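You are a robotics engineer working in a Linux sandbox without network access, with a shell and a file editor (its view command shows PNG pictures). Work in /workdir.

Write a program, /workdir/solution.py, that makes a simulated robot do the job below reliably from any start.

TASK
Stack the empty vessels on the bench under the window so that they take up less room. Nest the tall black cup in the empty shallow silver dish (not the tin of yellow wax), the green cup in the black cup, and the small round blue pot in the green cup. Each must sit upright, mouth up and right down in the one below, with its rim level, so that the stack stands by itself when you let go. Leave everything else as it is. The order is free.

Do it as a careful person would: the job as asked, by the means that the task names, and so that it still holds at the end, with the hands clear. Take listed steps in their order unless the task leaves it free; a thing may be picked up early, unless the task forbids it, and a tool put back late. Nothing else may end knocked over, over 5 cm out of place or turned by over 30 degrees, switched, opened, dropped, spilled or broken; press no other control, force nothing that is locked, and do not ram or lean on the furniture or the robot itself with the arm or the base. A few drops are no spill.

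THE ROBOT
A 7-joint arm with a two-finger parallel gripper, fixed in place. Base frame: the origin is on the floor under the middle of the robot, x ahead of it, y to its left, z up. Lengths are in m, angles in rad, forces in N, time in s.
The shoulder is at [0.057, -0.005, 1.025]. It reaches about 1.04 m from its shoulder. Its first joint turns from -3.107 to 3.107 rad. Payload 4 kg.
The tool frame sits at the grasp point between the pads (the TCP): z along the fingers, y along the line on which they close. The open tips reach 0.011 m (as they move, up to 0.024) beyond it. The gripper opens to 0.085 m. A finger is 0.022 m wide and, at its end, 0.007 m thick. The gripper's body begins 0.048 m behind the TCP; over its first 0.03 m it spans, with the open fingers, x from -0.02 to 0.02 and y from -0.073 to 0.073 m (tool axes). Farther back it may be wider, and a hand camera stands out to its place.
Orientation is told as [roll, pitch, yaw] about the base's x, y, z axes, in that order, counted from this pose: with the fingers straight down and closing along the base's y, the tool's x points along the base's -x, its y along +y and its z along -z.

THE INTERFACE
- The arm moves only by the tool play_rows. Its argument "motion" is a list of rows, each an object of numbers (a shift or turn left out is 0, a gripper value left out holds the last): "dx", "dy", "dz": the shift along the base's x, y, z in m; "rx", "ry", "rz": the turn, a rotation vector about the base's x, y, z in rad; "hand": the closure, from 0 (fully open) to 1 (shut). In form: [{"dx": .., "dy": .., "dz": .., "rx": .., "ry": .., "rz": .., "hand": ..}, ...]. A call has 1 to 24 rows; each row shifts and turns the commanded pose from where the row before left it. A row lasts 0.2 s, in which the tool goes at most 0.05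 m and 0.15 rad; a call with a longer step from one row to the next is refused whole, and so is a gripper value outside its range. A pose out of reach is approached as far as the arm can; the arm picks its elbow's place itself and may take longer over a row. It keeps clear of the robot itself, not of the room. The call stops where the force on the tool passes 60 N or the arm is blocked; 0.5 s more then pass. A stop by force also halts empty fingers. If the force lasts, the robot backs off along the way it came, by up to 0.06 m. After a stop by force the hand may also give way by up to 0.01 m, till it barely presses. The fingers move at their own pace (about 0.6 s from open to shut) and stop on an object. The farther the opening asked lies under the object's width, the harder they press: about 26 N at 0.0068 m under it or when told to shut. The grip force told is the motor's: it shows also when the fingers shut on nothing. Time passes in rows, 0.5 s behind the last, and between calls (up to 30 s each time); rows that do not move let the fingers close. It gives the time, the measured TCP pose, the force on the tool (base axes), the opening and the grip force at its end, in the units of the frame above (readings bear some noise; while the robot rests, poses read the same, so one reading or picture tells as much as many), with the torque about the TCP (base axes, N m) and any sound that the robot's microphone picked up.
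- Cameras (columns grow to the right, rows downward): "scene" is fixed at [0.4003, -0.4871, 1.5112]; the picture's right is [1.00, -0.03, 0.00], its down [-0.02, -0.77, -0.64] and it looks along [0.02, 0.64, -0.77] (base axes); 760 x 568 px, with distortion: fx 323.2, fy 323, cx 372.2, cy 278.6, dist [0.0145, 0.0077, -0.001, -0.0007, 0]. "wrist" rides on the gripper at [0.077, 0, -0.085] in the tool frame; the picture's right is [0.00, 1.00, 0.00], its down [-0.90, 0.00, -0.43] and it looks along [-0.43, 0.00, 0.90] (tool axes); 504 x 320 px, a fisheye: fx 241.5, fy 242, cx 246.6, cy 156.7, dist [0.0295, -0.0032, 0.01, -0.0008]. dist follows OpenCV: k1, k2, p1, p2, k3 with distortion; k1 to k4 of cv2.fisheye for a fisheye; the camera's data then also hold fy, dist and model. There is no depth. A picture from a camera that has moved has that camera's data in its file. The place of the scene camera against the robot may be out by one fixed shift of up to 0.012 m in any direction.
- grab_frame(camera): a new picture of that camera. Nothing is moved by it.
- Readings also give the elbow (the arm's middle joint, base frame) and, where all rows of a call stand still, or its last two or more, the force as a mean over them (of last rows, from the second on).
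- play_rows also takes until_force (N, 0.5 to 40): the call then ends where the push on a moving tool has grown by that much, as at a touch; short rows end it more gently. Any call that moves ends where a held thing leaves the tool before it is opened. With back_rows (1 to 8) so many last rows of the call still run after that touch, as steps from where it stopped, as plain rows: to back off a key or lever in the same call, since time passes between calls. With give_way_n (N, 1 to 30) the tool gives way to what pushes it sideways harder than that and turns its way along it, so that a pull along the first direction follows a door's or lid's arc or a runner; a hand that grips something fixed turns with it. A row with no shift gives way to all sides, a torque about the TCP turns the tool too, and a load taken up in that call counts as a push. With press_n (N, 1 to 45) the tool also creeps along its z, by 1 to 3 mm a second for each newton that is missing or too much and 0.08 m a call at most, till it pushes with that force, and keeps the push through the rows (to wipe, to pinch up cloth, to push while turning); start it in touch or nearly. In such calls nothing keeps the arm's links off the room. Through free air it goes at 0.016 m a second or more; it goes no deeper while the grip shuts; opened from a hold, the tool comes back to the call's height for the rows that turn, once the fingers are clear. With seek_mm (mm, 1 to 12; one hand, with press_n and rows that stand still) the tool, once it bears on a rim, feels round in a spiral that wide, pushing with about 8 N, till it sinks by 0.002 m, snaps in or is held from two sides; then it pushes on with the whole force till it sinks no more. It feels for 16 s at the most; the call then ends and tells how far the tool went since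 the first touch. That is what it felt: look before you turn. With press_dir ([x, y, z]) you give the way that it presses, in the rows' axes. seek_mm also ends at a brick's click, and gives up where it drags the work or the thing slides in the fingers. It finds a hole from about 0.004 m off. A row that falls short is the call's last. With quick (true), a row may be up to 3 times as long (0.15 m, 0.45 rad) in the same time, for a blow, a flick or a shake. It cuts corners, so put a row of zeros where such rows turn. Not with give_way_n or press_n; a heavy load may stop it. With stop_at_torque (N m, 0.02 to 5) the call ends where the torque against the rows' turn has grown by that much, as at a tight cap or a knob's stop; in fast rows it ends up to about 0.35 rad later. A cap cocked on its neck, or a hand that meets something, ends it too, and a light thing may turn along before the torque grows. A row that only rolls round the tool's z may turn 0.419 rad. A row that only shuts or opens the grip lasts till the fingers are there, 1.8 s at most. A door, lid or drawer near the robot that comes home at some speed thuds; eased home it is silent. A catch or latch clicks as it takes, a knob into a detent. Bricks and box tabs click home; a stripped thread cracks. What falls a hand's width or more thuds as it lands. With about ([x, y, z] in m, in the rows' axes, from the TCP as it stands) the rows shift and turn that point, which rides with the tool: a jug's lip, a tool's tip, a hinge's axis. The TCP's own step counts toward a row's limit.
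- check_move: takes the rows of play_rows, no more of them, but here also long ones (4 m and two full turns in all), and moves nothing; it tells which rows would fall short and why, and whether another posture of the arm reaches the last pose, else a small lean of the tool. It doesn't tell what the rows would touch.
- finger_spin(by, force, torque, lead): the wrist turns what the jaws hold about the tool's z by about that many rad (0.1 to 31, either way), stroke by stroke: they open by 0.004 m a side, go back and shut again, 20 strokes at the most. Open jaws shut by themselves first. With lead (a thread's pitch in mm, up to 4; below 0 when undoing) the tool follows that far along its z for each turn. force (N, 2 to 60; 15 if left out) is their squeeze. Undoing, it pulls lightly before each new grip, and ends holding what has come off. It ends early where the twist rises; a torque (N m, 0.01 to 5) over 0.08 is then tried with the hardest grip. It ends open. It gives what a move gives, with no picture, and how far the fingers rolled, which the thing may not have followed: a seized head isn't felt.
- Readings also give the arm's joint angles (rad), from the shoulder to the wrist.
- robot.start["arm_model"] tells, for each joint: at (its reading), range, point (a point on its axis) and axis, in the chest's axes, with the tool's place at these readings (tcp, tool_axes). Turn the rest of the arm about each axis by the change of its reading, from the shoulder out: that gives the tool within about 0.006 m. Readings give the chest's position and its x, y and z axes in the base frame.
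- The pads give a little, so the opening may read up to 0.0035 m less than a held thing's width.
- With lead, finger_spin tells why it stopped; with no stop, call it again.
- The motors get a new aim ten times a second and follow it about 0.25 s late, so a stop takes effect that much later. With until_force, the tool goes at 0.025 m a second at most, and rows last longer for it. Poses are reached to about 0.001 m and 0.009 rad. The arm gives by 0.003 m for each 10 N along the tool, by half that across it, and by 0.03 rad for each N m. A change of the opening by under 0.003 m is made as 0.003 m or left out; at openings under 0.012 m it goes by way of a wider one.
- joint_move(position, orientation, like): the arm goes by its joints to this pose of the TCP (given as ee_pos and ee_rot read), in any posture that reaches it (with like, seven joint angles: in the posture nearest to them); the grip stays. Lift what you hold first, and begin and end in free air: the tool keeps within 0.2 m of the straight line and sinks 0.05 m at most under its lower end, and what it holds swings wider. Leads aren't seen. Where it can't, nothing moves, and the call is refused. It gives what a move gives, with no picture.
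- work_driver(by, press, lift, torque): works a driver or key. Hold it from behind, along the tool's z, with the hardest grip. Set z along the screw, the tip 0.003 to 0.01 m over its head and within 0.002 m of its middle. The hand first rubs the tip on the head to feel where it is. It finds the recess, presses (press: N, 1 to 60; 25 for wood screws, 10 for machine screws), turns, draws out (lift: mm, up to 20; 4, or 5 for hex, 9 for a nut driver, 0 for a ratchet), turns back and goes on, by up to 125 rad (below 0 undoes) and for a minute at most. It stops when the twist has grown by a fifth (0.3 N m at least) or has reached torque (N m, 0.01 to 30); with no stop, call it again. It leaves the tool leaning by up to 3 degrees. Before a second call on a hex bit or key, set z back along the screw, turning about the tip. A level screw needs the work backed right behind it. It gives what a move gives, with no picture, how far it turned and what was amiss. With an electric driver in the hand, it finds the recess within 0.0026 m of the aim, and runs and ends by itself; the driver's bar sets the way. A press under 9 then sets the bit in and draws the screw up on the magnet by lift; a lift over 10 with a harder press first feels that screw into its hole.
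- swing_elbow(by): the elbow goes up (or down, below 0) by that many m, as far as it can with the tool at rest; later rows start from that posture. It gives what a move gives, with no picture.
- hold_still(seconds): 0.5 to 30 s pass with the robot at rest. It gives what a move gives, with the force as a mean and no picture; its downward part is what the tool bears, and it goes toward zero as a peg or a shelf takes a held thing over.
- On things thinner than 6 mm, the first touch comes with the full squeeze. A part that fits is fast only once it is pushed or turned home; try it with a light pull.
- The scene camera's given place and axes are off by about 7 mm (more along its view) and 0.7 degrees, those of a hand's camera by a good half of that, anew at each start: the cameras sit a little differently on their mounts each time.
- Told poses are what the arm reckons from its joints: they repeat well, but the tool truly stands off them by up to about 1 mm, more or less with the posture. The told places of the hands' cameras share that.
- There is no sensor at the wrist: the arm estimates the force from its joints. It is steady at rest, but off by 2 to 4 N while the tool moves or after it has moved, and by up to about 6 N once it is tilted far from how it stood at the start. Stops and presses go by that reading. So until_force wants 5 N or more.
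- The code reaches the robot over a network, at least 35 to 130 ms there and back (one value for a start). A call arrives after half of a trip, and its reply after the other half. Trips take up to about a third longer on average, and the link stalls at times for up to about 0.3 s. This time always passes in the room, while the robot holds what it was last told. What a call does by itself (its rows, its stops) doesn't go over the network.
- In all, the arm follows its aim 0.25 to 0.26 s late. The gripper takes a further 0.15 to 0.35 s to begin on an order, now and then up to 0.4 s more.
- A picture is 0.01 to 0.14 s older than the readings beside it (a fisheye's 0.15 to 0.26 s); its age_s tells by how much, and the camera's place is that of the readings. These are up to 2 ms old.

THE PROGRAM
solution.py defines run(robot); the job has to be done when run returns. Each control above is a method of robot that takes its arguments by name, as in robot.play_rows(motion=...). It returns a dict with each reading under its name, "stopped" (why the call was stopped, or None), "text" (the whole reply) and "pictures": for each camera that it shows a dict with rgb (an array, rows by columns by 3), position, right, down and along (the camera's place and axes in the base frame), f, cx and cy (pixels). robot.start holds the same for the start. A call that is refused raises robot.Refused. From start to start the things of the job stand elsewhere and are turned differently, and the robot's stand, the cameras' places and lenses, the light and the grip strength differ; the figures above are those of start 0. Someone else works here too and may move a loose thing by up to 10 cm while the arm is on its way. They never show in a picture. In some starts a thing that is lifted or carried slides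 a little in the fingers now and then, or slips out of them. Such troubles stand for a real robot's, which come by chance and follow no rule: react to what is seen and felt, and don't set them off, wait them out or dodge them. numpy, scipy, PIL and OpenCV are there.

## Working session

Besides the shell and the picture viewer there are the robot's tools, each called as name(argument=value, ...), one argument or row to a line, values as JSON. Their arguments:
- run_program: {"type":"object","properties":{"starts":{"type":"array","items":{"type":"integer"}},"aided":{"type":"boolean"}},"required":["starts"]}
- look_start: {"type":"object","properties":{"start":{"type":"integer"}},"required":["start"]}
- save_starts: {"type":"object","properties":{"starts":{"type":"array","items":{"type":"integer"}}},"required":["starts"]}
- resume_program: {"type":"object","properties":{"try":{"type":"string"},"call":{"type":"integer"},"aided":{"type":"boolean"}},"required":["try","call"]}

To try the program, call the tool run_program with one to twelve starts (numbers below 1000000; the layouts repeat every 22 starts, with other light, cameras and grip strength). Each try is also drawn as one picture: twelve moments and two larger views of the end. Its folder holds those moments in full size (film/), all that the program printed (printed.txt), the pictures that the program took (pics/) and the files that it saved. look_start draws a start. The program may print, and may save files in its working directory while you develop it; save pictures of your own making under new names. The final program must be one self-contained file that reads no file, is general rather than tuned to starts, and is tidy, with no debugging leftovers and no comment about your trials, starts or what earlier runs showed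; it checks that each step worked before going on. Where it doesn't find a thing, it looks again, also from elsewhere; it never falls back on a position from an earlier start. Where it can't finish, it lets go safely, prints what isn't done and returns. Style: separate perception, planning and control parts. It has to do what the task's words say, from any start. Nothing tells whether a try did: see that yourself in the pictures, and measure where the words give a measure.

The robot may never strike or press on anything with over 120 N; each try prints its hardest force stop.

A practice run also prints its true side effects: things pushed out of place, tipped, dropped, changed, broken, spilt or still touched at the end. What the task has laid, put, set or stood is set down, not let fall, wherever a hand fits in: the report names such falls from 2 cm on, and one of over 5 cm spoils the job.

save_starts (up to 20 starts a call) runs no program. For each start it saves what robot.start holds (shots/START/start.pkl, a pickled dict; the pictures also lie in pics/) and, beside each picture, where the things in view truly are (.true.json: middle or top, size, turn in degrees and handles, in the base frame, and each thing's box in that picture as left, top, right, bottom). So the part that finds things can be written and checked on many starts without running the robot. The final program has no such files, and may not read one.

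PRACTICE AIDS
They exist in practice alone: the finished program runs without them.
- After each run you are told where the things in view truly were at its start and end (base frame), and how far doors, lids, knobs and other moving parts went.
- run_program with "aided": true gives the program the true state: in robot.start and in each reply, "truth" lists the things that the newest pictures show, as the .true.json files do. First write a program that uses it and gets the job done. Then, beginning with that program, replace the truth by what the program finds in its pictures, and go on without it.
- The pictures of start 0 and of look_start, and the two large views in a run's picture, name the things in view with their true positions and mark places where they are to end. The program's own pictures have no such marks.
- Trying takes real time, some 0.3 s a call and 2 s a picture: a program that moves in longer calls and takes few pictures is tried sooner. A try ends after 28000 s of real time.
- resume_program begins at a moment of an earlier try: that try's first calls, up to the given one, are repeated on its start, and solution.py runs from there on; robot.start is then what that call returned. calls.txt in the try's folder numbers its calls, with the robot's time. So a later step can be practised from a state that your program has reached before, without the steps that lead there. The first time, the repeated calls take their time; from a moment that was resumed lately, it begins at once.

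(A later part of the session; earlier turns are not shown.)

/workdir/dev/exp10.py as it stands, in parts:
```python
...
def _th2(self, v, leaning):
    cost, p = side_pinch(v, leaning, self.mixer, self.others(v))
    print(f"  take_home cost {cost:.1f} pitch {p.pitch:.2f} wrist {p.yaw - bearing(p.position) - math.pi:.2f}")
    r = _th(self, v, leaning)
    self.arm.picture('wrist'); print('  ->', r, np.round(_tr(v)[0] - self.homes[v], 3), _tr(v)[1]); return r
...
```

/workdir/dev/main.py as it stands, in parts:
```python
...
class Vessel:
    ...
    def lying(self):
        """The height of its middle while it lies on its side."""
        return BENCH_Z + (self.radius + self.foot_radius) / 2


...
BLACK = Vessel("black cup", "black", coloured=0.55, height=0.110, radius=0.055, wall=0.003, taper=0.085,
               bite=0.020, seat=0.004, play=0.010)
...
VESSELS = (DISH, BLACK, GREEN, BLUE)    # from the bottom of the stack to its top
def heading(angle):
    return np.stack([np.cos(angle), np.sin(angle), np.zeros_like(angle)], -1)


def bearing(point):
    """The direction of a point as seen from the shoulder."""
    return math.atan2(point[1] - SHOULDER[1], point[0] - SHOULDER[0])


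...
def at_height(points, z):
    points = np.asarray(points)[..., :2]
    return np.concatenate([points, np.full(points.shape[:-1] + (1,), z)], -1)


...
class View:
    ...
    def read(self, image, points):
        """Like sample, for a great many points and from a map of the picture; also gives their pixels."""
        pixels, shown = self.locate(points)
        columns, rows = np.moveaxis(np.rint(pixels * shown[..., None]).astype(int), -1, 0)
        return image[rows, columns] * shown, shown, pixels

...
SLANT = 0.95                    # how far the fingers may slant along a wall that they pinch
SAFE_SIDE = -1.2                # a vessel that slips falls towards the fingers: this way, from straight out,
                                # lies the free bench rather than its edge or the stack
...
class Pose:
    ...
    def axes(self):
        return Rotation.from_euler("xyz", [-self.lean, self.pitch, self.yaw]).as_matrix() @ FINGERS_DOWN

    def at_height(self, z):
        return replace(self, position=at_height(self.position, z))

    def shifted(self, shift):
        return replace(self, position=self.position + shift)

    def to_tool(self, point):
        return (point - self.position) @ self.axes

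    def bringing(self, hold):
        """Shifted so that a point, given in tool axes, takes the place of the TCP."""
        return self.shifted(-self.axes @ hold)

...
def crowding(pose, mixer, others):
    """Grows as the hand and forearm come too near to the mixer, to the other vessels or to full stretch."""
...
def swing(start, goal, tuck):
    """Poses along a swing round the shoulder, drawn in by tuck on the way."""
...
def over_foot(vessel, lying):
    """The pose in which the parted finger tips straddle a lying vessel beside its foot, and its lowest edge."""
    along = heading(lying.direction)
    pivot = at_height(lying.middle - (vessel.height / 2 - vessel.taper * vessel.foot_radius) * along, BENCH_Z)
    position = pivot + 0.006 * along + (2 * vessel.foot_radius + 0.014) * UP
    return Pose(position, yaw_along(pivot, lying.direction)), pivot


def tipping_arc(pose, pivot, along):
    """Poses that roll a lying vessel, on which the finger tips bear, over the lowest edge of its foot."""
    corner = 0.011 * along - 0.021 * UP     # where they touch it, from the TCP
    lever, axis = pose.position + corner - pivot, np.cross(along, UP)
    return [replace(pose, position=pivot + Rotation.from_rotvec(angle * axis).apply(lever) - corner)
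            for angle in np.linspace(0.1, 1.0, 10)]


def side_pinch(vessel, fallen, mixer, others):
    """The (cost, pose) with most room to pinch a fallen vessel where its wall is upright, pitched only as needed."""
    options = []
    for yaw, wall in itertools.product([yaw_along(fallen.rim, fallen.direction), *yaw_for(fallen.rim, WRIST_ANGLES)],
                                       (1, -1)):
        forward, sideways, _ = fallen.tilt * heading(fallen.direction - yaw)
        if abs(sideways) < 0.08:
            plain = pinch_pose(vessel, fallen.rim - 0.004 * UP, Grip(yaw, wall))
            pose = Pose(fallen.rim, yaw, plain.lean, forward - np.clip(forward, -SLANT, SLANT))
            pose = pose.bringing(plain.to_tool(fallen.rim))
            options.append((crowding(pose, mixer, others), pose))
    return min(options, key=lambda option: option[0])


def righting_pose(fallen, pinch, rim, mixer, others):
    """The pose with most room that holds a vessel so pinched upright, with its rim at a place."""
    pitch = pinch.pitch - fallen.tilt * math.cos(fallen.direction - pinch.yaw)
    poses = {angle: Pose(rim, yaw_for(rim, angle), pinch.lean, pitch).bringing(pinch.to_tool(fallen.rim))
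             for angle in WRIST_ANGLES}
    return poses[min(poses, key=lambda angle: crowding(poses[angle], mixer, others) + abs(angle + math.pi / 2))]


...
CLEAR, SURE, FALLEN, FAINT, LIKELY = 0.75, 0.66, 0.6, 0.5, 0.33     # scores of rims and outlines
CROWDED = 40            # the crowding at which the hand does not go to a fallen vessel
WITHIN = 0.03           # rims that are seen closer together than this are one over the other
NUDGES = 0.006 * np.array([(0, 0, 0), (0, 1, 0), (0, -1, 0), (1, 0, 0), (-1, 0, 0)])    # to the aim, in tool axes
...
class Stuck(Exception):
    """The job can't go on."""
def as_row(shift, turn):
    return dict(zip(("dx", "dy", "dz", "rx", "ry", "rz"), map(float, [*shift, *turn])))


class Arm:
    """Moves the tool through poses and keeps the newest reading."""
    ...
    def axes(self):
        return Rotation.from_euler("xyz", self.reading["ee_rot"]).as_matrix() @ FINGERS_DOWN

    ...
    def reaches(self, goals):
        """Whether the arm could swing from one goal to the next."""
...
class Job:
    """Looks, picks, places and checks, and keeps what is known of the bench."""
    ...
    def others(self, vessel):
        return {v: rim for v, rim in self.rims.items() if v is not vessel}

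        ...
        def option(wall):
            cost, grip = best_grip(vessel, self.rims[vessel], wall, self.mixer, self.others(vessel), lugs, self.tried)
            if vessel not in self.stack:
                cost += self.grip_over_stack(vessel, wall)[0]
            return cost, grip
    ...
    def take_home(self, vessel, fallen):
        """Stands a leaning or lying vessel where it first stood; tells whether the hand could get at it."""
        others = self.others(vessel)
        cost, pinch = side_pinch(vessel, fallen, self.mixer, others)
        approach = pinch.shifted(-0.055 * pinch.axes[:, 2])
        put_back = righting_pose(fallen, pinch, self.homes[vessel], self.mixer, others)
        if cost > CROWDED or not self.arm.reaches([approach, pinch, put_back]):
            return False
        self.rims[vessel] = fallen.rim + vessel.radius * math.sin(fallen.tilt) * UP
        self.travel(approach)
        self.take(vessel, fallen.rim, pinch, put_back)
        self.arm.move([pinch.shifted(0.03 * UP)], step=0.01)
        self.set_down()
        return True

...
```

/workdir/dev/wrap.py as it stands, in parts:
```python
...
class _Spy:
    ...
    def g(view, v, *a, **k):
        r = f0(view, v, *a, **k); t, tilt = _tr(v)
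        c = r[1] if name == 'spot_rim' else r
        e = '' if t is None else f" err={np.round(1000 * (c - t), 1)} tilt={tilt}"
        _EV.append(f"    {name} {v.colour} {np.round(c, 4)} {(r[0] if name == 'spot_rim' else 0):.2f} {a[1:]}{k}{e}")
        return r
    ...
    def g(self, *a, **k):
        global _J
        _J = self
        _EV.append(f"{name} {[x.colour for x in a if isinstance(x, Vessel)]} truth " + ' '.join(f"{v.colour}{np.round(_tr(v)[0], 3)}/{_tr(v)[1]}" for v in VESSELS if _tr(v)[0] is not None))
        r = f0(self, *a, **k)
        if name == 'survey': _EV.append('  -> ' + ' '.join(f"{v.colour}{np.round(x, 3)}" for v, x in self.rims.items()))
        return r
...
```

```bash
cd /workdir && cat > dev/exp12.py <<'E'

_oi = Job.__init__
def _i2(self, robot):
    _oi(self, robot)
    for v, p in zip(VESSELS, PLACES): self.rims[v] = at_height(np.array(p), v.standing)
    self.homes[BLACK] = at_height(np.array(HOME), BLACK.standing)
Job.__init__ = _i2
_rc = Arm.reaches
def _rc2(self, goals):
    poses = [self.pose]
    for goal in goals: poses += swing(poses[-1], goal, 0.0)[5::6]
    rows = [as_row(b.position - a.position, Rotation.from_matrix(b.axes @ a.axes.T).as_rotvec()) for a, b in zip(poses, poses[1:])]
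    t = self.robot.r.check_move(motion=rows)['text']
    print('  goals', [(np.round(g.position, 3).tolist(), np.round([g.yaw - bearing(g.position) - math.pi, g.lean, g.pitch], 2).tolist()) for g in goals]); print('  ', t[:700])
    return "every row is in reach" in t
Arm.reaches = _rc2
_ru = Job.roll_up
def _ru2(self, vessel, lying):
    pose, pivot = over_foot(vessel, lying); along = heading(lying.direction); way = tipping_arc(pose, pivot, along); way.append(way[-1].shifted(-0.05 * along))
    print('  roll crowding', [round(crowding(p, self.mixer, self.others(vessel))) for p in way], 'lands', np.round(pivot - vessel.foot_radius * along, 3))
    r = _ru(self, vessel, lying)
    if not r and STOP: raise Stuck('test')
    return r
Job.roll_up = _ru2
E
(cat dev/main.py dev/wrap.py dev/exp12.py; echo "STOP=True; PLACES=[(0.487,0.051),(0.38,0.1),(0.425,-0.217),(0.363,-0.424)]; HOME=(0.355,0.257)") > solution.py; python3 -c "import solution"
```

```text
(no output)
```

resume_program(
  try="062_start5005",
  call=53,
  aided=true,
)

```text
start 5005: the program ran to its end; ended at 128 s after 38 calls; force stops 0; side effects: beaker tipped; picture: runs/064_start5005/film.png
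truly, at the start (base frame, m): mixing cup middle [0.355, 0.257, 0.955], turned -95.0 degrees; hard oil dish middle [0.487, 0.051, 0.918], turned -109.0 degrees; plaster cup middle [0.425, -0.217, 0.945], turned 83.0 degrees; back box middle [0.363, -0.424, 0.923], turned -80.0 degrees; mixer paddle middle [0.58, 0.25, 1.172], turned to 0.0 degrees (shut 0.0, open 360.0); filler mixer head middle [0.609, 0.25, 1.394], slid to 0.0 (shut 0.0, open 0.17); filler mixer speed dial middle [0.67, 0.172, 0.98], turned to 0.0 degrees (shut 0.0, open 150.0); oil brush middle [0.59, -0.19, 0.908], turned -86.0 degrees
truly, at the end (base frame, m): mixing cup middle [0.336, 0.072, 0.95], turned -49.0 degrees; hard oil dish middle [0.487, 0.051, 0.918], turned -109.0 degrees; plaster cup middle [0.425, -0.217, 0.945], turned 83.0 degrees; back box middle [0.363, -0.424, 0.923], turned -80.0 degrees; mixer paddle middle [0.58, 0.25, 1.172], turned to 0.0 degrees (shut 0.0, open 360.0); filler mixer speed dial middle [0.67, 0.172, 0.98], turned to 0.0 degrees (shut 0.0, open 150.0); filler mixer head middle [0.609, 0.25, 1.394], slid to 0.0 (shut 0.0, open 0.17); oil brush middle [0.59, -0.19, 0.908], turned -86.0 degrees
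truly, parts that move: mixer paddle turns from 0 (shut) to 360 (open) degrees: 0 at the start, 0 to 0 on the way, 0 at the end; filler mixer head slides from 0 (shut) to 170 (open) mm: 0 at the start, 0 to 0 on the way, 0 at the end; filler mixer speed dial turns from 0 (shut) to 150 (open) degrees: 0 at the start, 0 to 0 on the way, 0 at the end
    lying black 8 views 0.76 tilt 85 dir 224 err [ 6. -0.  0.]
    lying black 1 views 0.89 tilt 85 dir 224 err [6. 1. 0.]
  goals [([0.242, 0.056, 1.002], [-2.7, 0.08, -0.54]), ([0.266, 0.073, 0.955], [-2.73, 0.08, -0.54]), ([0.315, 0.224, 1.01], [-1.6, 0.08, 0.95])]
   would fall short: row 7, 8, 9, 10, 11 (row 7: joint 4 at its end (1 is at the shoulder); short by 0.013 m and 0.0 rad; another posture of the arm reaches the last pose)
  roll crowding [0, 0, 0, 0, 2, 6, 12, 21, 35, 51, 260] lands [0.411 0.14  0.9  ]
Stopping: test.
Not done: the black cup in the silver dish.
Not done: the green cup in the black cup.
Not done: the blue pot in the green cup.
t 127.5 pics 15
```

```bash
cd /workdir && python3 - <<'E'
p='dev/main.py'
s=open(p).read()
def rep(a,b):
    global s
    assert s.count(a)==1,(a,s.count(a))
    s=s.replace(a,b)
rep('''def side_pinch(vessel, fallen, mixer, others):
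    """The (cost, pose) with most room to pinch a fallen vessel where its wall is upright, pitched only as needed."""
    options = []
''','''def side_pinches(vessel, fallen, mixer, others):
    """Poses that pinch a fallen vessel where its wall is upright, pitched only as needed; the roomiest come first."""
    poses = []
''')
rep('''            pose = pose.bringing(plain.to_tool(fallen.rim))
            options.append((crowding(pose, mixer, others), pose))
    return min(options, key=lambda option: option[0])
''','''            poses.append(pose.bringing(plain.to_tool(fallen.rim)))
    poses.sort(key=lambda pose: crowding(pose, mixer, others))
    return [pose for pose in poses if crowding(pose, mixer, others) <= CROWDED]
''')
rep('''CROWDED = 40            # the crowding at which the hand does not go to a fallen vessel
''','')
rep('''SAFE_SIDE = -1.2 ''','''CROWDED = 40                    # the crowding at which the hand does not go to a fallen vessel
SAFE_SIDE = -1.2 ''')
rep('''        cost, pinch = side_pinch(vessel, fallen, self.mixer, others)
        approach = pinch.shifted(-0.055 * pinch.axes[:, 2])
        put_back = righting_pose(fallen, pinch, self.homes[vessel], self.mixer, others)
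        if cost > CROWDED or not self.arm.reaches([approach, pinch, put_back]):
            return False
''','''        for pinch in side_pinches(vessel, fallen, self.mixer, others):
            approach = pinch.shifted(-0.055 * pinch.axes[:, 2])
            put_back = righting_pose(fallen, pinch, self.homes[vessel], self.mixer, others)
            if self.arm.reaches([approach, pinch, put_back]):
                break
        else:
            return False
''')
open(p,'w').write(s)
E
awk 'length>120{print FNR": "length}' dev/main.py; sed -n 25,36p dev/exp10.py
sed -i 's/    cost, p = side_pinch(v, leaning, self.mixer, self.others(v))/    ps = side_pinches(v, leaning, self.mixer, self.others(v))/; s/    print(f"  take_home cost.*/    print("  take_home options", len(ps))/' dev/exp10.py
(cat dev/main.py dev/wrap.py dev/exp12.py; echo "STOP=True; PLACES=[(0.487,0.051),(0.38,0.1),(0.425,-0.217),(0.363,-0.424)]; HOME=(0.355,0.257)") > solution.py; python3 -c "import solution"
```

```text
    raise Setback('test')
Job.place = _lay
_th = Job.take_home
def _th2(self, v, leaning):
    cost, p = side_pinch(v, leaning, self.mixer, self.others(v))
    print(f"  take_home cost {cost:.1f} pitch {p.pitch:.2f} wrist {p.yaw - bearing(p.position) - math.pi:.2f}")
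    r = _th(self, v, leaning)
    self.arm.picture('wrist'); print('  ->', r, np.round(_tr(v)[0] - self.homes[v], 3), _tr(v)[1]); return r
Job.take_home = _th2
_ru = Job.roll_up
def _ru2(self, v, lying):
    r = _ru(self, v, lying)
```

resume_program(
  try="062_start5005",
  call=53,
  aided=true,
)

```text
start 5005: the program ran to its end; ended at 232 s after 107 calls; force stops 0; side effects: none; picture: runs/065_start5005/film.png
truly, at the start (base frame, m): mixing cup middle [0.355, 0.257, 0.955], turned -95.0 degrees; hard oil dish middle [0.487, 0.051, 0.918], turned -109.0 degrees; plaster cup middle [0.425, -0.217, 0.945], turned 83.0 degrees; back box middle [0.363, -0.424, 0.923], turned -80.0 degrees; mixer paddle middle [0.58, 0.25, 1.172], turned to 0.0 degrees (shut 0.0, open 360.0); filler mixer head middle [0.609, 0.25, 1.394], slid to 0.0 (shut 0.0, open 0.17); filler mixer speed dial middle [0.67, 0.172, 0.98], turned to 0.0 degrees (shut 0.0, open 150.0); oil brush middle [0.59, -0.19, 0.908], turned -86.0 degrees
truly, at the end (base frame, m): mixing cup middle [0.486, 0.048, 0.959], turned 28.0 degrees; hard oil dish middle [0.487, 0.051, 0.918], turned -109.0 degrees; plaster cup middle [0.486, 0.049, 0.969], turned 131.0 degrees; back box middle [0.487, 0.05, 0.951], turned -21.0 degrees; mixer paddle middle [0.58, 0.25, 1.172], turned to 0.0 degrees (shut 0.0, open 360.0); oil brush middle [0.59, -0.19, 0.908], turned -86.0 degrees; filler mixer speed dial middle [0.67, 0.172, 0.98], turned to 0.0 degrees (shut 0.0, open 150.0); open wax tin middle [0.75, -0.129, 0.914], turned -90.0 degrees
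truly, parts that move: mixer paddle turns from 0 (shut) to 360 (open) degrees: 0 at the start, 0 to 0 on the way, 0 at the end; filler mixer head slides from 0 (shut) to 170 (open) mm: 0 at the start, 0 to 0 on the way, 0 at the end; filler mixer speed dial turns from 0 (shut) to 150 (open) degrees: 0 at the start, 0 to 0 on the way, 0 at the end; paint shaker stop button slides from 0 (shut) to 3 (open) mm: -0 at the start, -0 to -0 on the way, -0 at the end; paint shaker timer dial turns from 0 (shut) to 120 (open) degrees: 0 at the start, 0 to 0 on the way, 0 at the end; paint shaker start button slides from 0 (shut) to 3 (open) mm: -0 at the start, -0 to -0 on the way, -0 at the end; glass cleaner spray trigger turns from 0 (shut) to 20 (open) degrees: -0 at the start, -0 to -0 on the way, -0 at the end
    lying black 8 views 0.76 tilt 85 dir 224 err [6. 1. 0.]
    lying black 1 views 0.89 tilt 85 dir 224 err [5. 1. 0.]
  goals [([0.242, 0.057, 1.002], [-2.7, 0.08, -0.54]), ([0.265, 0.073, 0.955], [-2.74, 0.08, -0.54]), ([0.315, 0.224, 1.01], [-1.6, 0.08, 0.95])]
   would fall short: row 7, 8, 9, 10, 11 (row 7: joint 4 at its end (1 is at the shoulder); short by 0.013 m and 0.0 rad; another posture of the arm reaches the last pose)
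  goals [([0.321, -0.026, 1.002], [-2.3, -0.08, -0.54]), ([0.338, -0.003, 0.955], [-2.39, -0.08, -0.54]), ([0.395, 0.29, 1.01], [-1.6, -0.08, 0.95])]
   every row is in reach
Done: the black cup in the silver dish.
Done: the green cup in the black cup.
Done: the blue pot in the green cup.
t 232.0 pics 31
```

```bash
cd /workdir && cp dev/main.py dev/main_v7.py && cp dev/main.py solution.py && wc solution.py && python3 -c "import ast;ast.parse(open('solution.py').read())" && sed -n 1,400p solution.py
```

```text
 1184  6921 57933 solution.py
"""Nest the black cup in the silver dish, the green cup in the black cup and the blue pot in the green cup.

Each vessel is found by its round rim and its colour, pinched by the wall, carried low, lowered into the one
below until the arm feels it arrive, let go, and then looked at again to see that it sits there. A vessel that
was moved or has slipped is looked for anew, and one that leans on the stack or lies on its side is stood up again.
Lengths are in m and angles in rad, in the robot's base frame unless tool axes are named.
"""
import contextlib
import itertools
import math
from collections import namedtuple
from dataclasses import dataclass, replace

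import cv2
import numpy as np
from scipy import ndimage
from scipy.signal import fftconvolve
from scipy.spatial.transform import Rotation

UP = np.array([0.0, 0.0, 1.0])
SHOULDER = np.array([0.057, -0.005, 1.025])
BENCH_Z = 0.9
FINGER_TIP = 0.024      # how far the nearly shut fingers reach beyond the TCP


@dataclass(frozen=True)
class Vessel:
    label: str
    colour: str
    coloured: float         # the share of its mouth that shows this colour even in sunlight, or with the pot in it
    height: float
    radius: float           # outside, at the rim
    wall: float
    taper: float = 0.0      # the radius lost for each m below the rim
    bite: float = 0.0       # how far below the rim the finger tips take the wall
    seat: float = 0.0       # the height of its foot over the bench when it is right down in the stack
    play: float = 0.0       # how much higher than that the fingers may have to let it go
    aside: float = 0.0      # how far off the middle it goes in, to leave room for the outer finger
    release: float = 0.015  # the opening that lets it go
    lugs: bool = False      # two screw lugs face each other inside the rim
    twist: float = 0.0      # the turn that frees it where it hangs up in the one below, neither being quite round

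    @property
    def foot_radius(self):
        return self.radius - self.taper * self.height

    @property
    def standing(self):
        """The height of its rim while it stands on the bench."""
        return BENCH_Z + self.height

    @property
    def nested(self):
        """The height of its rim in the stack."""
        return self.standing + self.seat

    @property
    def lying(self):
        """The height of its middle while it lies on its side."""
        return BENCH_Z + (self.radius + self.foot_radius) / 2


DISH = Vessel("silver dish", "silver", coloured=0.85, height=0.036, radius=0.0542, wall=0.001)
BLACK = Vessel("black cup", "black", coloured=0.55, height=0.110, radius=0.055, wall=0.003, taper=0.085,
               bite=0.020, seat=0.004, play=0.010)
GREEN = Vessel("green cup", "green", coloured=0.3, height=0.090, radius=0.052, wall=0.003, taper=0.1,
               bite=0.015, seat=0.024, play=0.022, twist=0.165)
BLUE = Vessel("blue pot", "blue", coloured=0.45, height=0.045, radius=0.033, wall=0.003,
              bite=0.012, seat=0.0285, play=0.022, aside=0.005, release=0.010, lugs=True)
VESSELS = (DISH, BLACK, GREEN, BLUE)    # from the bottom of the stack to its top


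def heading(angle):
    return np.stack([np.cos(angle), np.sin(angle), np.zeros_like(angle)], -1)


def bearing(point):
    """The direction of a point as seen from the shoulder."""
    return math.atan2(point[1] - SHOULDER[1], point[0] - SHOULDER[0])


def apart(a, b):
    """The level distance between points."""
    return np.linalg.norm(np.asarray(a)[..., :2] - np.asarray(b)[..., :2], axis=-1)


def at_height(points, z):
    points = np.asarray(points)[..., :2]
    return np.concatenate([points, np.full(points.shape[:-1] + (1,), z)], -1)


def ramp(value, zero, one):
    return np.clip((value - zero) / (one - zero), 0.0, 1.0)


# ------------------------------------------------------------------------------------------ perception

CELL = 0.002                                    # of the level maps on which rims are searched
AREA = ((-0.15, -0.75), (0.95, 0.85))           # the corners of what the arm can reach
SPOKES = heading(np.linspace(0, 2 * math.pi, 120, endpoint=False))
SQUARE = SPOKES[1::3, :2] / np.abs(SPOKES[1::3]).max(1, keepdims=True)
PROFILE_STEP = 0.00025
PROFILE = np.arange(-48, 49) * PROFILE_STEP     # offsets across a rim
COLUMN = SHOULDER - np.linspace(0.025, 0.265, 25)[:, None, None] * UP + 0.02 * SPOKES[::15]    # the robot's own

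Fallen = namedtuple("Fallen", "score rim middle direction tilt")    # the direction is the one its mouth leans to


class View:
    """A picture with its camera: tells the colour at points of the room, and which of them it shows."""

    def __init__(self, picture, hand=None, height_error=0.0):
        self.rgb = cv2.GaussianBlur(np.asarray(picture["rgb"], np.float32), (0, 0), 0.7)
        self.origin = np.array(picture["position"], float) - height_error * UP
        u, _, v = np.linalg.svd(np.array([picture[k] for k in ("right", "down", "along")], float))
        self.axes = u @ v
        self.focal = np.array([picture["f"], picture.get("fy", picture["f"])])
        self.middle = np.array([picture["cx"], picture["cy"]])
        self.dist = np.array(picture.get("dist", [0.0] * 5), float)
        self.fisheye = picture.get("model") == "fisheye"
        self.hand = hand        # (TCP, tool axes, opening) if the fingers are in the picture
        self.held = None        # (vessel, rim centre) of one that hides what lies behind it
        self.cast = np.ones(3)  # the tint that it gives to white

    def locate(self, points):
        pixels, shown = self._project(points)
        rows, columns = self.rgb.shape[:2]
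        shown &= (pixels > 1).all(-1) & (pixels < [columns - 2, rows - 2]).all(-1)
        if self.hand:
            shown &= ~self._behind_fingers(points - self.origin)
        if self.held:
            shown &= ~self._behind_held(points - self.origin)
        return pixels, shown

    def sample(self, points):
        pixels, shown = self.locate(points)
        return cv2.remap(self.rgb, pixels.astype(np.float32), None, cv2.INTER_LINEAR), shown

    def read(self, image, points):
        """Like sample, for a great many points and from a map of the picture; also gives their pixels."""
        pixels, shown = self.locate(points)
        columns, rows = np.moveaxis(np.rint(pixels * shown[..., None]).astype(int), -1, 0)
        return image[rows, columns] * shown, shown, pixels

    def colour_cast(self):
        """The tint that the robot's white column has in this picture."""
        image, shown = self.sample(COLUMN)
        white = image[shown & (image.max(-1) < 245) & (image.min(-1) > 60)]
        return np.median(white / white.mean(1, keepdims=True), 0) if len(white) > 10 else np.ones(3)

    def _project(self, points):
        x, y, z = np.moveaxis((points - self.origin) @ self.axes.T, -1, 0)
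        across = np.hypot(x, y) + 1e-9
        angle, k = np.arctan2(across, z), self.dist
        if self.fisheye:
            gain = angle * np.polyval([k[3], k[2], k[1], k[0], 1], angle ** 2) / across
            u, v = x * gain, y * gain
        else:
            a, b = x / np.maximum(z, 1e-3), y / np.maximum(z, 1e-3)
            square = a * a + b * b
            gain = np.polyval([k[4], k[1], k[0], 1], square)
            u = a * gain + 2 * k[2] * a * b + k[3] * (square + 2 * a * a)
            v = b * gain + 2 * k[3] * a * b + k[2] * (square + 2 * b * b)
        return np.stack([u, v], -1) * self.focal + self.middle, angle < 1.08

    def _behind_fingers(self, rays):
        """Tests the rays against the outline of the fingers and their links, on the plane of their sides."""
        tcp, axes, opening = self.hand
        eye, rays = (self.origin - tcp) @ axes, rays @ axes
        length = (0.011 - eye[0]) / np.minimum(rays[..., 0], -1e-6)
        y = np.abs(eye[1] + length * rays[..., 1]) - opening / 2
        z = eye[2] + length * rays[..., 2]
        fingers = (z < 0.029) & (y > -0.006) & (y < 0.020)
        links = (z < -0.014) & (y < 0.027 - 0.6 * z)
        return fingers | links

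    def _behind_held(self, rays):
        vessel, rim = self.held
        hidden = np.zeros(rays.shape[:-1], bool)
        for depth in np.linspace(0, vessel.height, 6):
            crossing = self.origin + rays * (rim[2] - depth - self.origin[2]) / rays[..., 2:]
            hidden |= apart(crossing, rim) < vessel.radius - vessel.taper * depth + 0.003
        return hidden


def likeness(image, cast, colour, pale=0.0):
    """How well each pixel has the named colour, from 0 to 1; with pale up to 1, also where sunlight bleaches it."""
    image = np.minimum(image / cast, 255 / cast.max())
    r, g, b = np.moveaxis(image, -1, 0)
    level = image.max(-1) + 20
    if colour == "red":
        return ramp((r - g) / level, 0.1, 0.18) * ramp((g - b) / np.maximum(r - g, 1), 0.6, 0.35)
    green = ramp((g - np.maximum(r, b) - 4) / level + 0.06 * pale, 0.02, 0.1)
    if colour == "green":
        return green
    blue = ramp((b - g) / level + 0.05 * pale, 0.08, 0.18) * ramp((b - r) / level + 0.05 * pale, 0.2, 0.35)
    if colour == "blue":
        return blue
    plain, warmth = (1 - green) * (1 - blue), (r - b) / level
    if colour == "black":
        dark = np.maximum(ramp(level, 130, 85) * ramp(warmth, 0.4, 0.25), ramp(level, 80, 60))
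        return plain * np.maximum(dark, pale * ramp(level, 275, 235) * ramp(warmth, 0.26, 0.12))
    return plain * ramp(level, 75, 105) * ramp(warmth, 0.14, 0.06)


def level_grid(low, high, cell=CELL):
    return np.stack(np.meshgrid(np.arange(low[0], high[0], cell), np.arange(low[1], high[1], cell)), -1)


def rim_map(view, vessel, grid, z, least_shown=0.8, by_colour=True):
    """Scores each cell, up to 1, as the centre of the vessel's rim at the height z.

    The score is the share of the rim along which edges run with it, lowered where the mouth has another
    colour and where less than least_shown of the rim is in view.
    """
    image, shown = view.sample(at_height(grid, z))
    shown = ndimage.binary_erosion(shown).astype(np.float32)
    gx, gy = (cv2.Sobel(image, cv2.CV_32F, *order, scale=1 / 8) for order in ((1, 0), (0, 1)))
    xx, yy, xy = (cv2.GaussianBlur(g.mean(-1) * shown, (0, 0), 0.7) for g in (gx * gx, gy * gy, gx * gy))
    weight = shown / (xx + yy + 4.0)

    size = int(vessel.radius / CELL) + 4
    x, y = np.meshgrid(*[np.arange(-size, size + 1) * CELL] * 2)
    radius, angle = np.hypot(x, y), np.arctan2(y, x)
    ring = np.exp(-0.5 * ((radius - vessel.radius + vessel.wall / 2) / 0.0015) ** 2)
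    ring /= ring.sum()
    score = (fftconvolve((xx - yy) * weight, ring * np.cos(2 * angle), "same")
             + fftconvolve(2 * xy * weight, ring * np.sin(2 * angle), "same"))
    score /= np.maximum(fftconvolve(shown, ring, "same"), least_shown)
    if by_colour:
        mouth = (radius < 0.9 * vessel.radius).astype(np.float32)
        coloured = fftconvolve(likeness(image, view.cast, vessel.colour) * shown, mouth, "same")
        score *= ramp(coloured / np.maximum(fftconvolve(shown, mouth, "same"), 10) / vessel.coloured, 0.35, 1.0)
    return score


def peak(scores, grid, z):
    cell = np.unravel_index(np.argmax(scores), scores.shape)
    return float(scores[cell]), at_height(grid[cell], z)


def spot_rim(view, vessel, near, within, **options):
    """The best (score, centre) for a rim at the height of a point and within a distance of it."""
    margin = within + vessel.radius + 0.012
    grid = level_grid(near[:2] - margin, near[:2] + margin)
    scores = rim_map(view, vessel, grid, near[2], **options)
    return peak(np.where(apart(grid, near) <= within, scores, -1.0), grid, near[2])


def best_rims(views, hints, grid, worth, least):
    """The best rim over a least score for each vessel; hints, by vessel and height, weigh in."""
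    best = {}
    for view, ((vessel, z), hint) in itertools.product(views, hints.items()):
        scores = rim_map(view, vessel, grid, z) * worth
        rating, rim = peak(np.where(scores > least, scores + 0.4 * hint, 0), grid, z)
        if rating > best.get(vessel, (0,))[0]:
            best[vessel] = rating, rim
    return {vessel: rim for vessel, (_, rim) in best.items()}


def fit_rim(view, vessel, centre, unknowns=3):
    """The centre of the level rim that best fits the edges in the picture; the unknowns are x, y and the height."""
    centre = np.array(centre, float)
    spokes, half_wall = np.arange(len(SPOKES)), round(vessel.wall / 2 / PROFILE_STEP)
    trials = np.array(list(itertools.product(range(-4, 5), repeat=unknowns)))
    for step in (0.0012, 0.0008, 0.0004, 0.0002):
        points = centre + (vessel.radius - vessel.wall / 2) * SPOKES
        image, shown = view.sample(points[:, None] + PROFILE[:, None] * SPOKES[:, None])
        edges = np.linalg.norm(np.gradient(image, axis=1), axis=-1) * shown
        if vessel is GREEN:     # once nested, its rim lies right beside the black one
            edges *= 0.1 + 0.9 * np.roll(likeness(image, view.cast, vessel.colour), 5, 1)
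        edges = np.sqrt(edges / (edges.max(1, keepdims=True) + 0.5))
        edges = ndimage.gaussian_filter1d(edges, max(step / PROFILE_STEP / 2, 1), axis=1)

        # The rim's inner edge is the clearer one on the camera's side, its outer edge on the far side.
        rays = points - view.origin
        facing = ((SPOKES - vessel.taper * UP) * rays).sum(1, keepdims=True) < 0
        inner, outer = np.roll(edges, half_wall, 1), np.roll(edges, -half_wall, 1)
        match = np.where(facing, inner + 0.6 * outer, outer + 0.6 * inner)

        # How each unknown moves the centre, and with it the rim along each spoke; height is along the line of sight.
        moves = np.array([(1, 0, 0), (0, 1, 0), 2 * (centre - view.origin) / (centre - view.origin)[2]])[:unknowns]
        effects = moves @ SPOKES.T - np.outer(moves[:, 2], (rays * SPOKES).sum(1) / rays[:, 2])
        index = np.clip((step * trials @ effects - PROFILE[0]) / PROFILE_STEP, 0, len(PROFILE) - 1.01)
        whole, part = index.astype(int), index % 1
        scores = (match[spokes, whole] * (1 - part) + match[spokes, whole + 1] * part).sum(1)
        centre += step * trials[np.argmax(scores)] @ moves
    return centre


def lug_direction(view, vessel, centre):
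    """The direction of the line through the two white lugs inside a rim."""
    radii = vessel.radius - np.linspace(0.0045, 0.0085, 9)
    image, shown = view.sample(centre + radii[:, None] * SPOKES[:, None])
    white = image.min(-1).mean(1)
    spots = (white - ndimage.grey_opening(white, 9, mode="wrap")) * shown.all(1)
    x, y, _ = SPOKES[np.argmax(spots.reshape(2, -1).sum(0))]
    return math.atan2(y, x)


def outline_scores(views, vessel, centres, outline, blur, pale):
    """Scores guesses much as rim_map does; outline gives each one's points, from its centre, for an eye's place."""
    along = outline_shown = coloured = inside_shown = 0
    for view in views:
        slopes = cv2.Sobel(view.rgb, cv2.CV_32F, 1, 0) + 1j * cv2.Sobel(view.rgb, cv2.CV_32F, 0, 1)
        edges = ndimage.gaussian_filter((slopes ** 2).mean(-1) / ((np.abs(slopes) ** 2).mean(-1) + 256), blur)
        points = outline(view.origin)
        found, shown, pixels = view.read(edges, centres[:, None] + points)
        tangents = (np.roll(pixels, 1, 1) - np.roll(pixels, -1, 1)) @ [1, 1j]
        along -= (found * np.exp(-2j * np.angle(tangents))).real.mean(1)
        outline_shown += shown.mean(1)
        colour = likeness(view.rgb, view.cast, vessel.colour, pale)
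        found, shown, _ = view.read(colour, centres[:, None] + 0.6 * points[:, ::3])
        coloured += found.sum(1)
        inside_shown += shown.sum(1)
    return along / np.maximum(outline_shown, 0.7 * min(len(views), 3)) * ramp(coloured / (inside_shown + 1), 0.3, 0.8)


def best_guess(score, guesses, step):
    """The best (score, guess): ever fewer of a great many, none of them alike, are bettered by ever finer steps."""
    random, tries = np.random.default_rng(0), len(guesses) // 5
    for blur, share in ((4.0, 10), (3.0, 30), (2.2, 100), (1.6, 300), (1.2, 1000), (1.0, 3000), (0.9, tries)):
        scores = score(guesses, blur)
        ranked = guesses[np.argsort(-scores)]
        _, unlike = np.unique(np.floor(ranked / np.multiply(12, step)), axis=0, return_index=True)
        guesses = np.resize(ranked[np.sort(unlike)[:math.ceil(tries / share)]], (tries, len(step)))
        guesses += blur * random.normal(0, step, guesses.shape)
    return scores.max(), ranked[0]


def spot_leaning(views, vessel, stack):
    """The rim, in several pictures at once, of the vessel as it may lean in, on or against the top of the stack."""
    def score(guesses, blur):
        turns = Rotation.from_rotvec(at_height(guesses[:, 3:], 0.0)).as_matrix()
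        spokes = (vessel.radius - vessel.wall / 2) * SPOKES[::5] @ turns.transpose(0, 2, 1)
        return outline_scores(views, vessel, guesses[:, :3], lambda eye: spokes, blur, pale=0.5)

    low, high = [0, -0.02, vessel.standing - 0.02, 0], [2 * math.pi, 0.16, stack[2] + vessel.height + 0.01, 1.0]
    way, out, z, tilt = np.random.default_rng(1).uniform(low, high, (150000, 4)).T
    guesses = np.column_stack([(stack + out[:, None] * heading(way))[:, :2], z,
                               tilt[:, None] * heading(way + math.pi / 2)[:, :2]])
    best, (*rim, x, y) = best_guess(score, guesses, step=(0.001, 0.001, 0.001, 0.025, 0.025))
    middle = rim - Rotation.from_rotvec([x, y, 0]).apply(vessel.height / 2 * UP)
    return Fallen(best, np.array(rim), middle, math.atan2(-x, y), math.hypot(x, y))


def outlines_on_side(vessel, directions, eyes):
    """The outlines of a vessel that lies in these directions, as seen from eyes; all places are from its middle."""
    along = heading(directions)
    axes = np.stack([along + vessel.taper * UP, heading(directions + math.pi / 2), UP - vessel.taper * along], 1)
    x, y, z = (axes @ eyes[..., None]).transpose(1, 0, 2)
    girth = (vessel.radius + vessel.foot_radius) / 2
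    in_sight = np.arccos(np.minimum((girth + vessel.taper * x) / np.hypot(y, z), 1))    # half the wall's visible arc
    lengthwise, around = SQUARE.T * [[vessel.height / 2], [1]]
    end_in_sight = lengthwise * (x - lengthwise) > 0
    angles = np.arctan2(z, y) + np.where(end_in_sight, math.pi + around * (in_sight - math.pi), around * in_sight)
    radii = girth + vessel.taper * lengthwise
    return np.stack(np.broadcast_arrays(lengthwise, radii * np.cos(angles), radii * np.sin(angles)), -1) @ axes


def spot_lying(views, vessel, near, within):
    """The vessel's outline, in several pictures at once, as it may lie on its side near a point."""
    def score(guesses, blur):
        middles = guesses[:, :3]
        scores = outline_scores(views, vessel, middles,
                                lambda eye: outlines_on_side(vessel, guesses[:, 3], eye - middles), blur, pale=1.0)
        return scores * (np.abs(middles[:, 2] - vessel.lying) < 0.012)

    spread = np.random.default_rng(1).uniform(-1, 1, (25000, 4)) * [within, within, 0.005, math.pi]
    guesses = np.append(at_height(near, vessel.lying), 0) + spread
    best, guess = best_guess(score, guesses, step=(0.001, 0.001, 0.001, 0.025))
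    middle, direction = at_height(guess, vessel.lying), guess[3]
    rim = middle + vessel.height / 2 * (heading(direction) + vessel.taper * UP)
    return Fallen(best, rim, middle, direction, math.pi / 2 - vessel.taper)


class MixerMap:
    """Where the mixer's red base plate lies. Its column, paddle, head and handle all stand over it."""

    CELL, PLATE_Z, INSET = 0.01, BENCH_Z + 0.02, 0.045

    def __init__(self):
        self.grid = level_grid(*AREA, self.CELL)
        self.red, self.seen = np.zeros((2,) + self.grid.shape[:2])
        self.outside = np.ones(self.grid.shape[:2])

    def add(self, view):
        image, shown = view.sample(at_height(self.grid, self.PLATE_Z))
        self.red += likeness(image, view.cast, "red") * shown
        self.seen += shown
        red = ndimage.binary_opening(self.red > 0.3 * self.seen, np.ones((4, 4)))
        labels, count = ndimage.label(red)
        plate = np.zeros(red.shape, np.uint8)
        for label in range(1, count + 1):
            cells = np.argwhere(labels == label)[:, ::-1]
            if len(cells) * self.CELL ** 2 > 0.008:
                cv2.fillConvexPoly(plate, cv2.convexHull(cells.astype(np.int32)), 1)
        if plate.any():
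            self.outside = self.CELL * (ndimage.distance_transform_edt(1 - plate)
                                        - ndimage.distance_transform_edt(plate))
```

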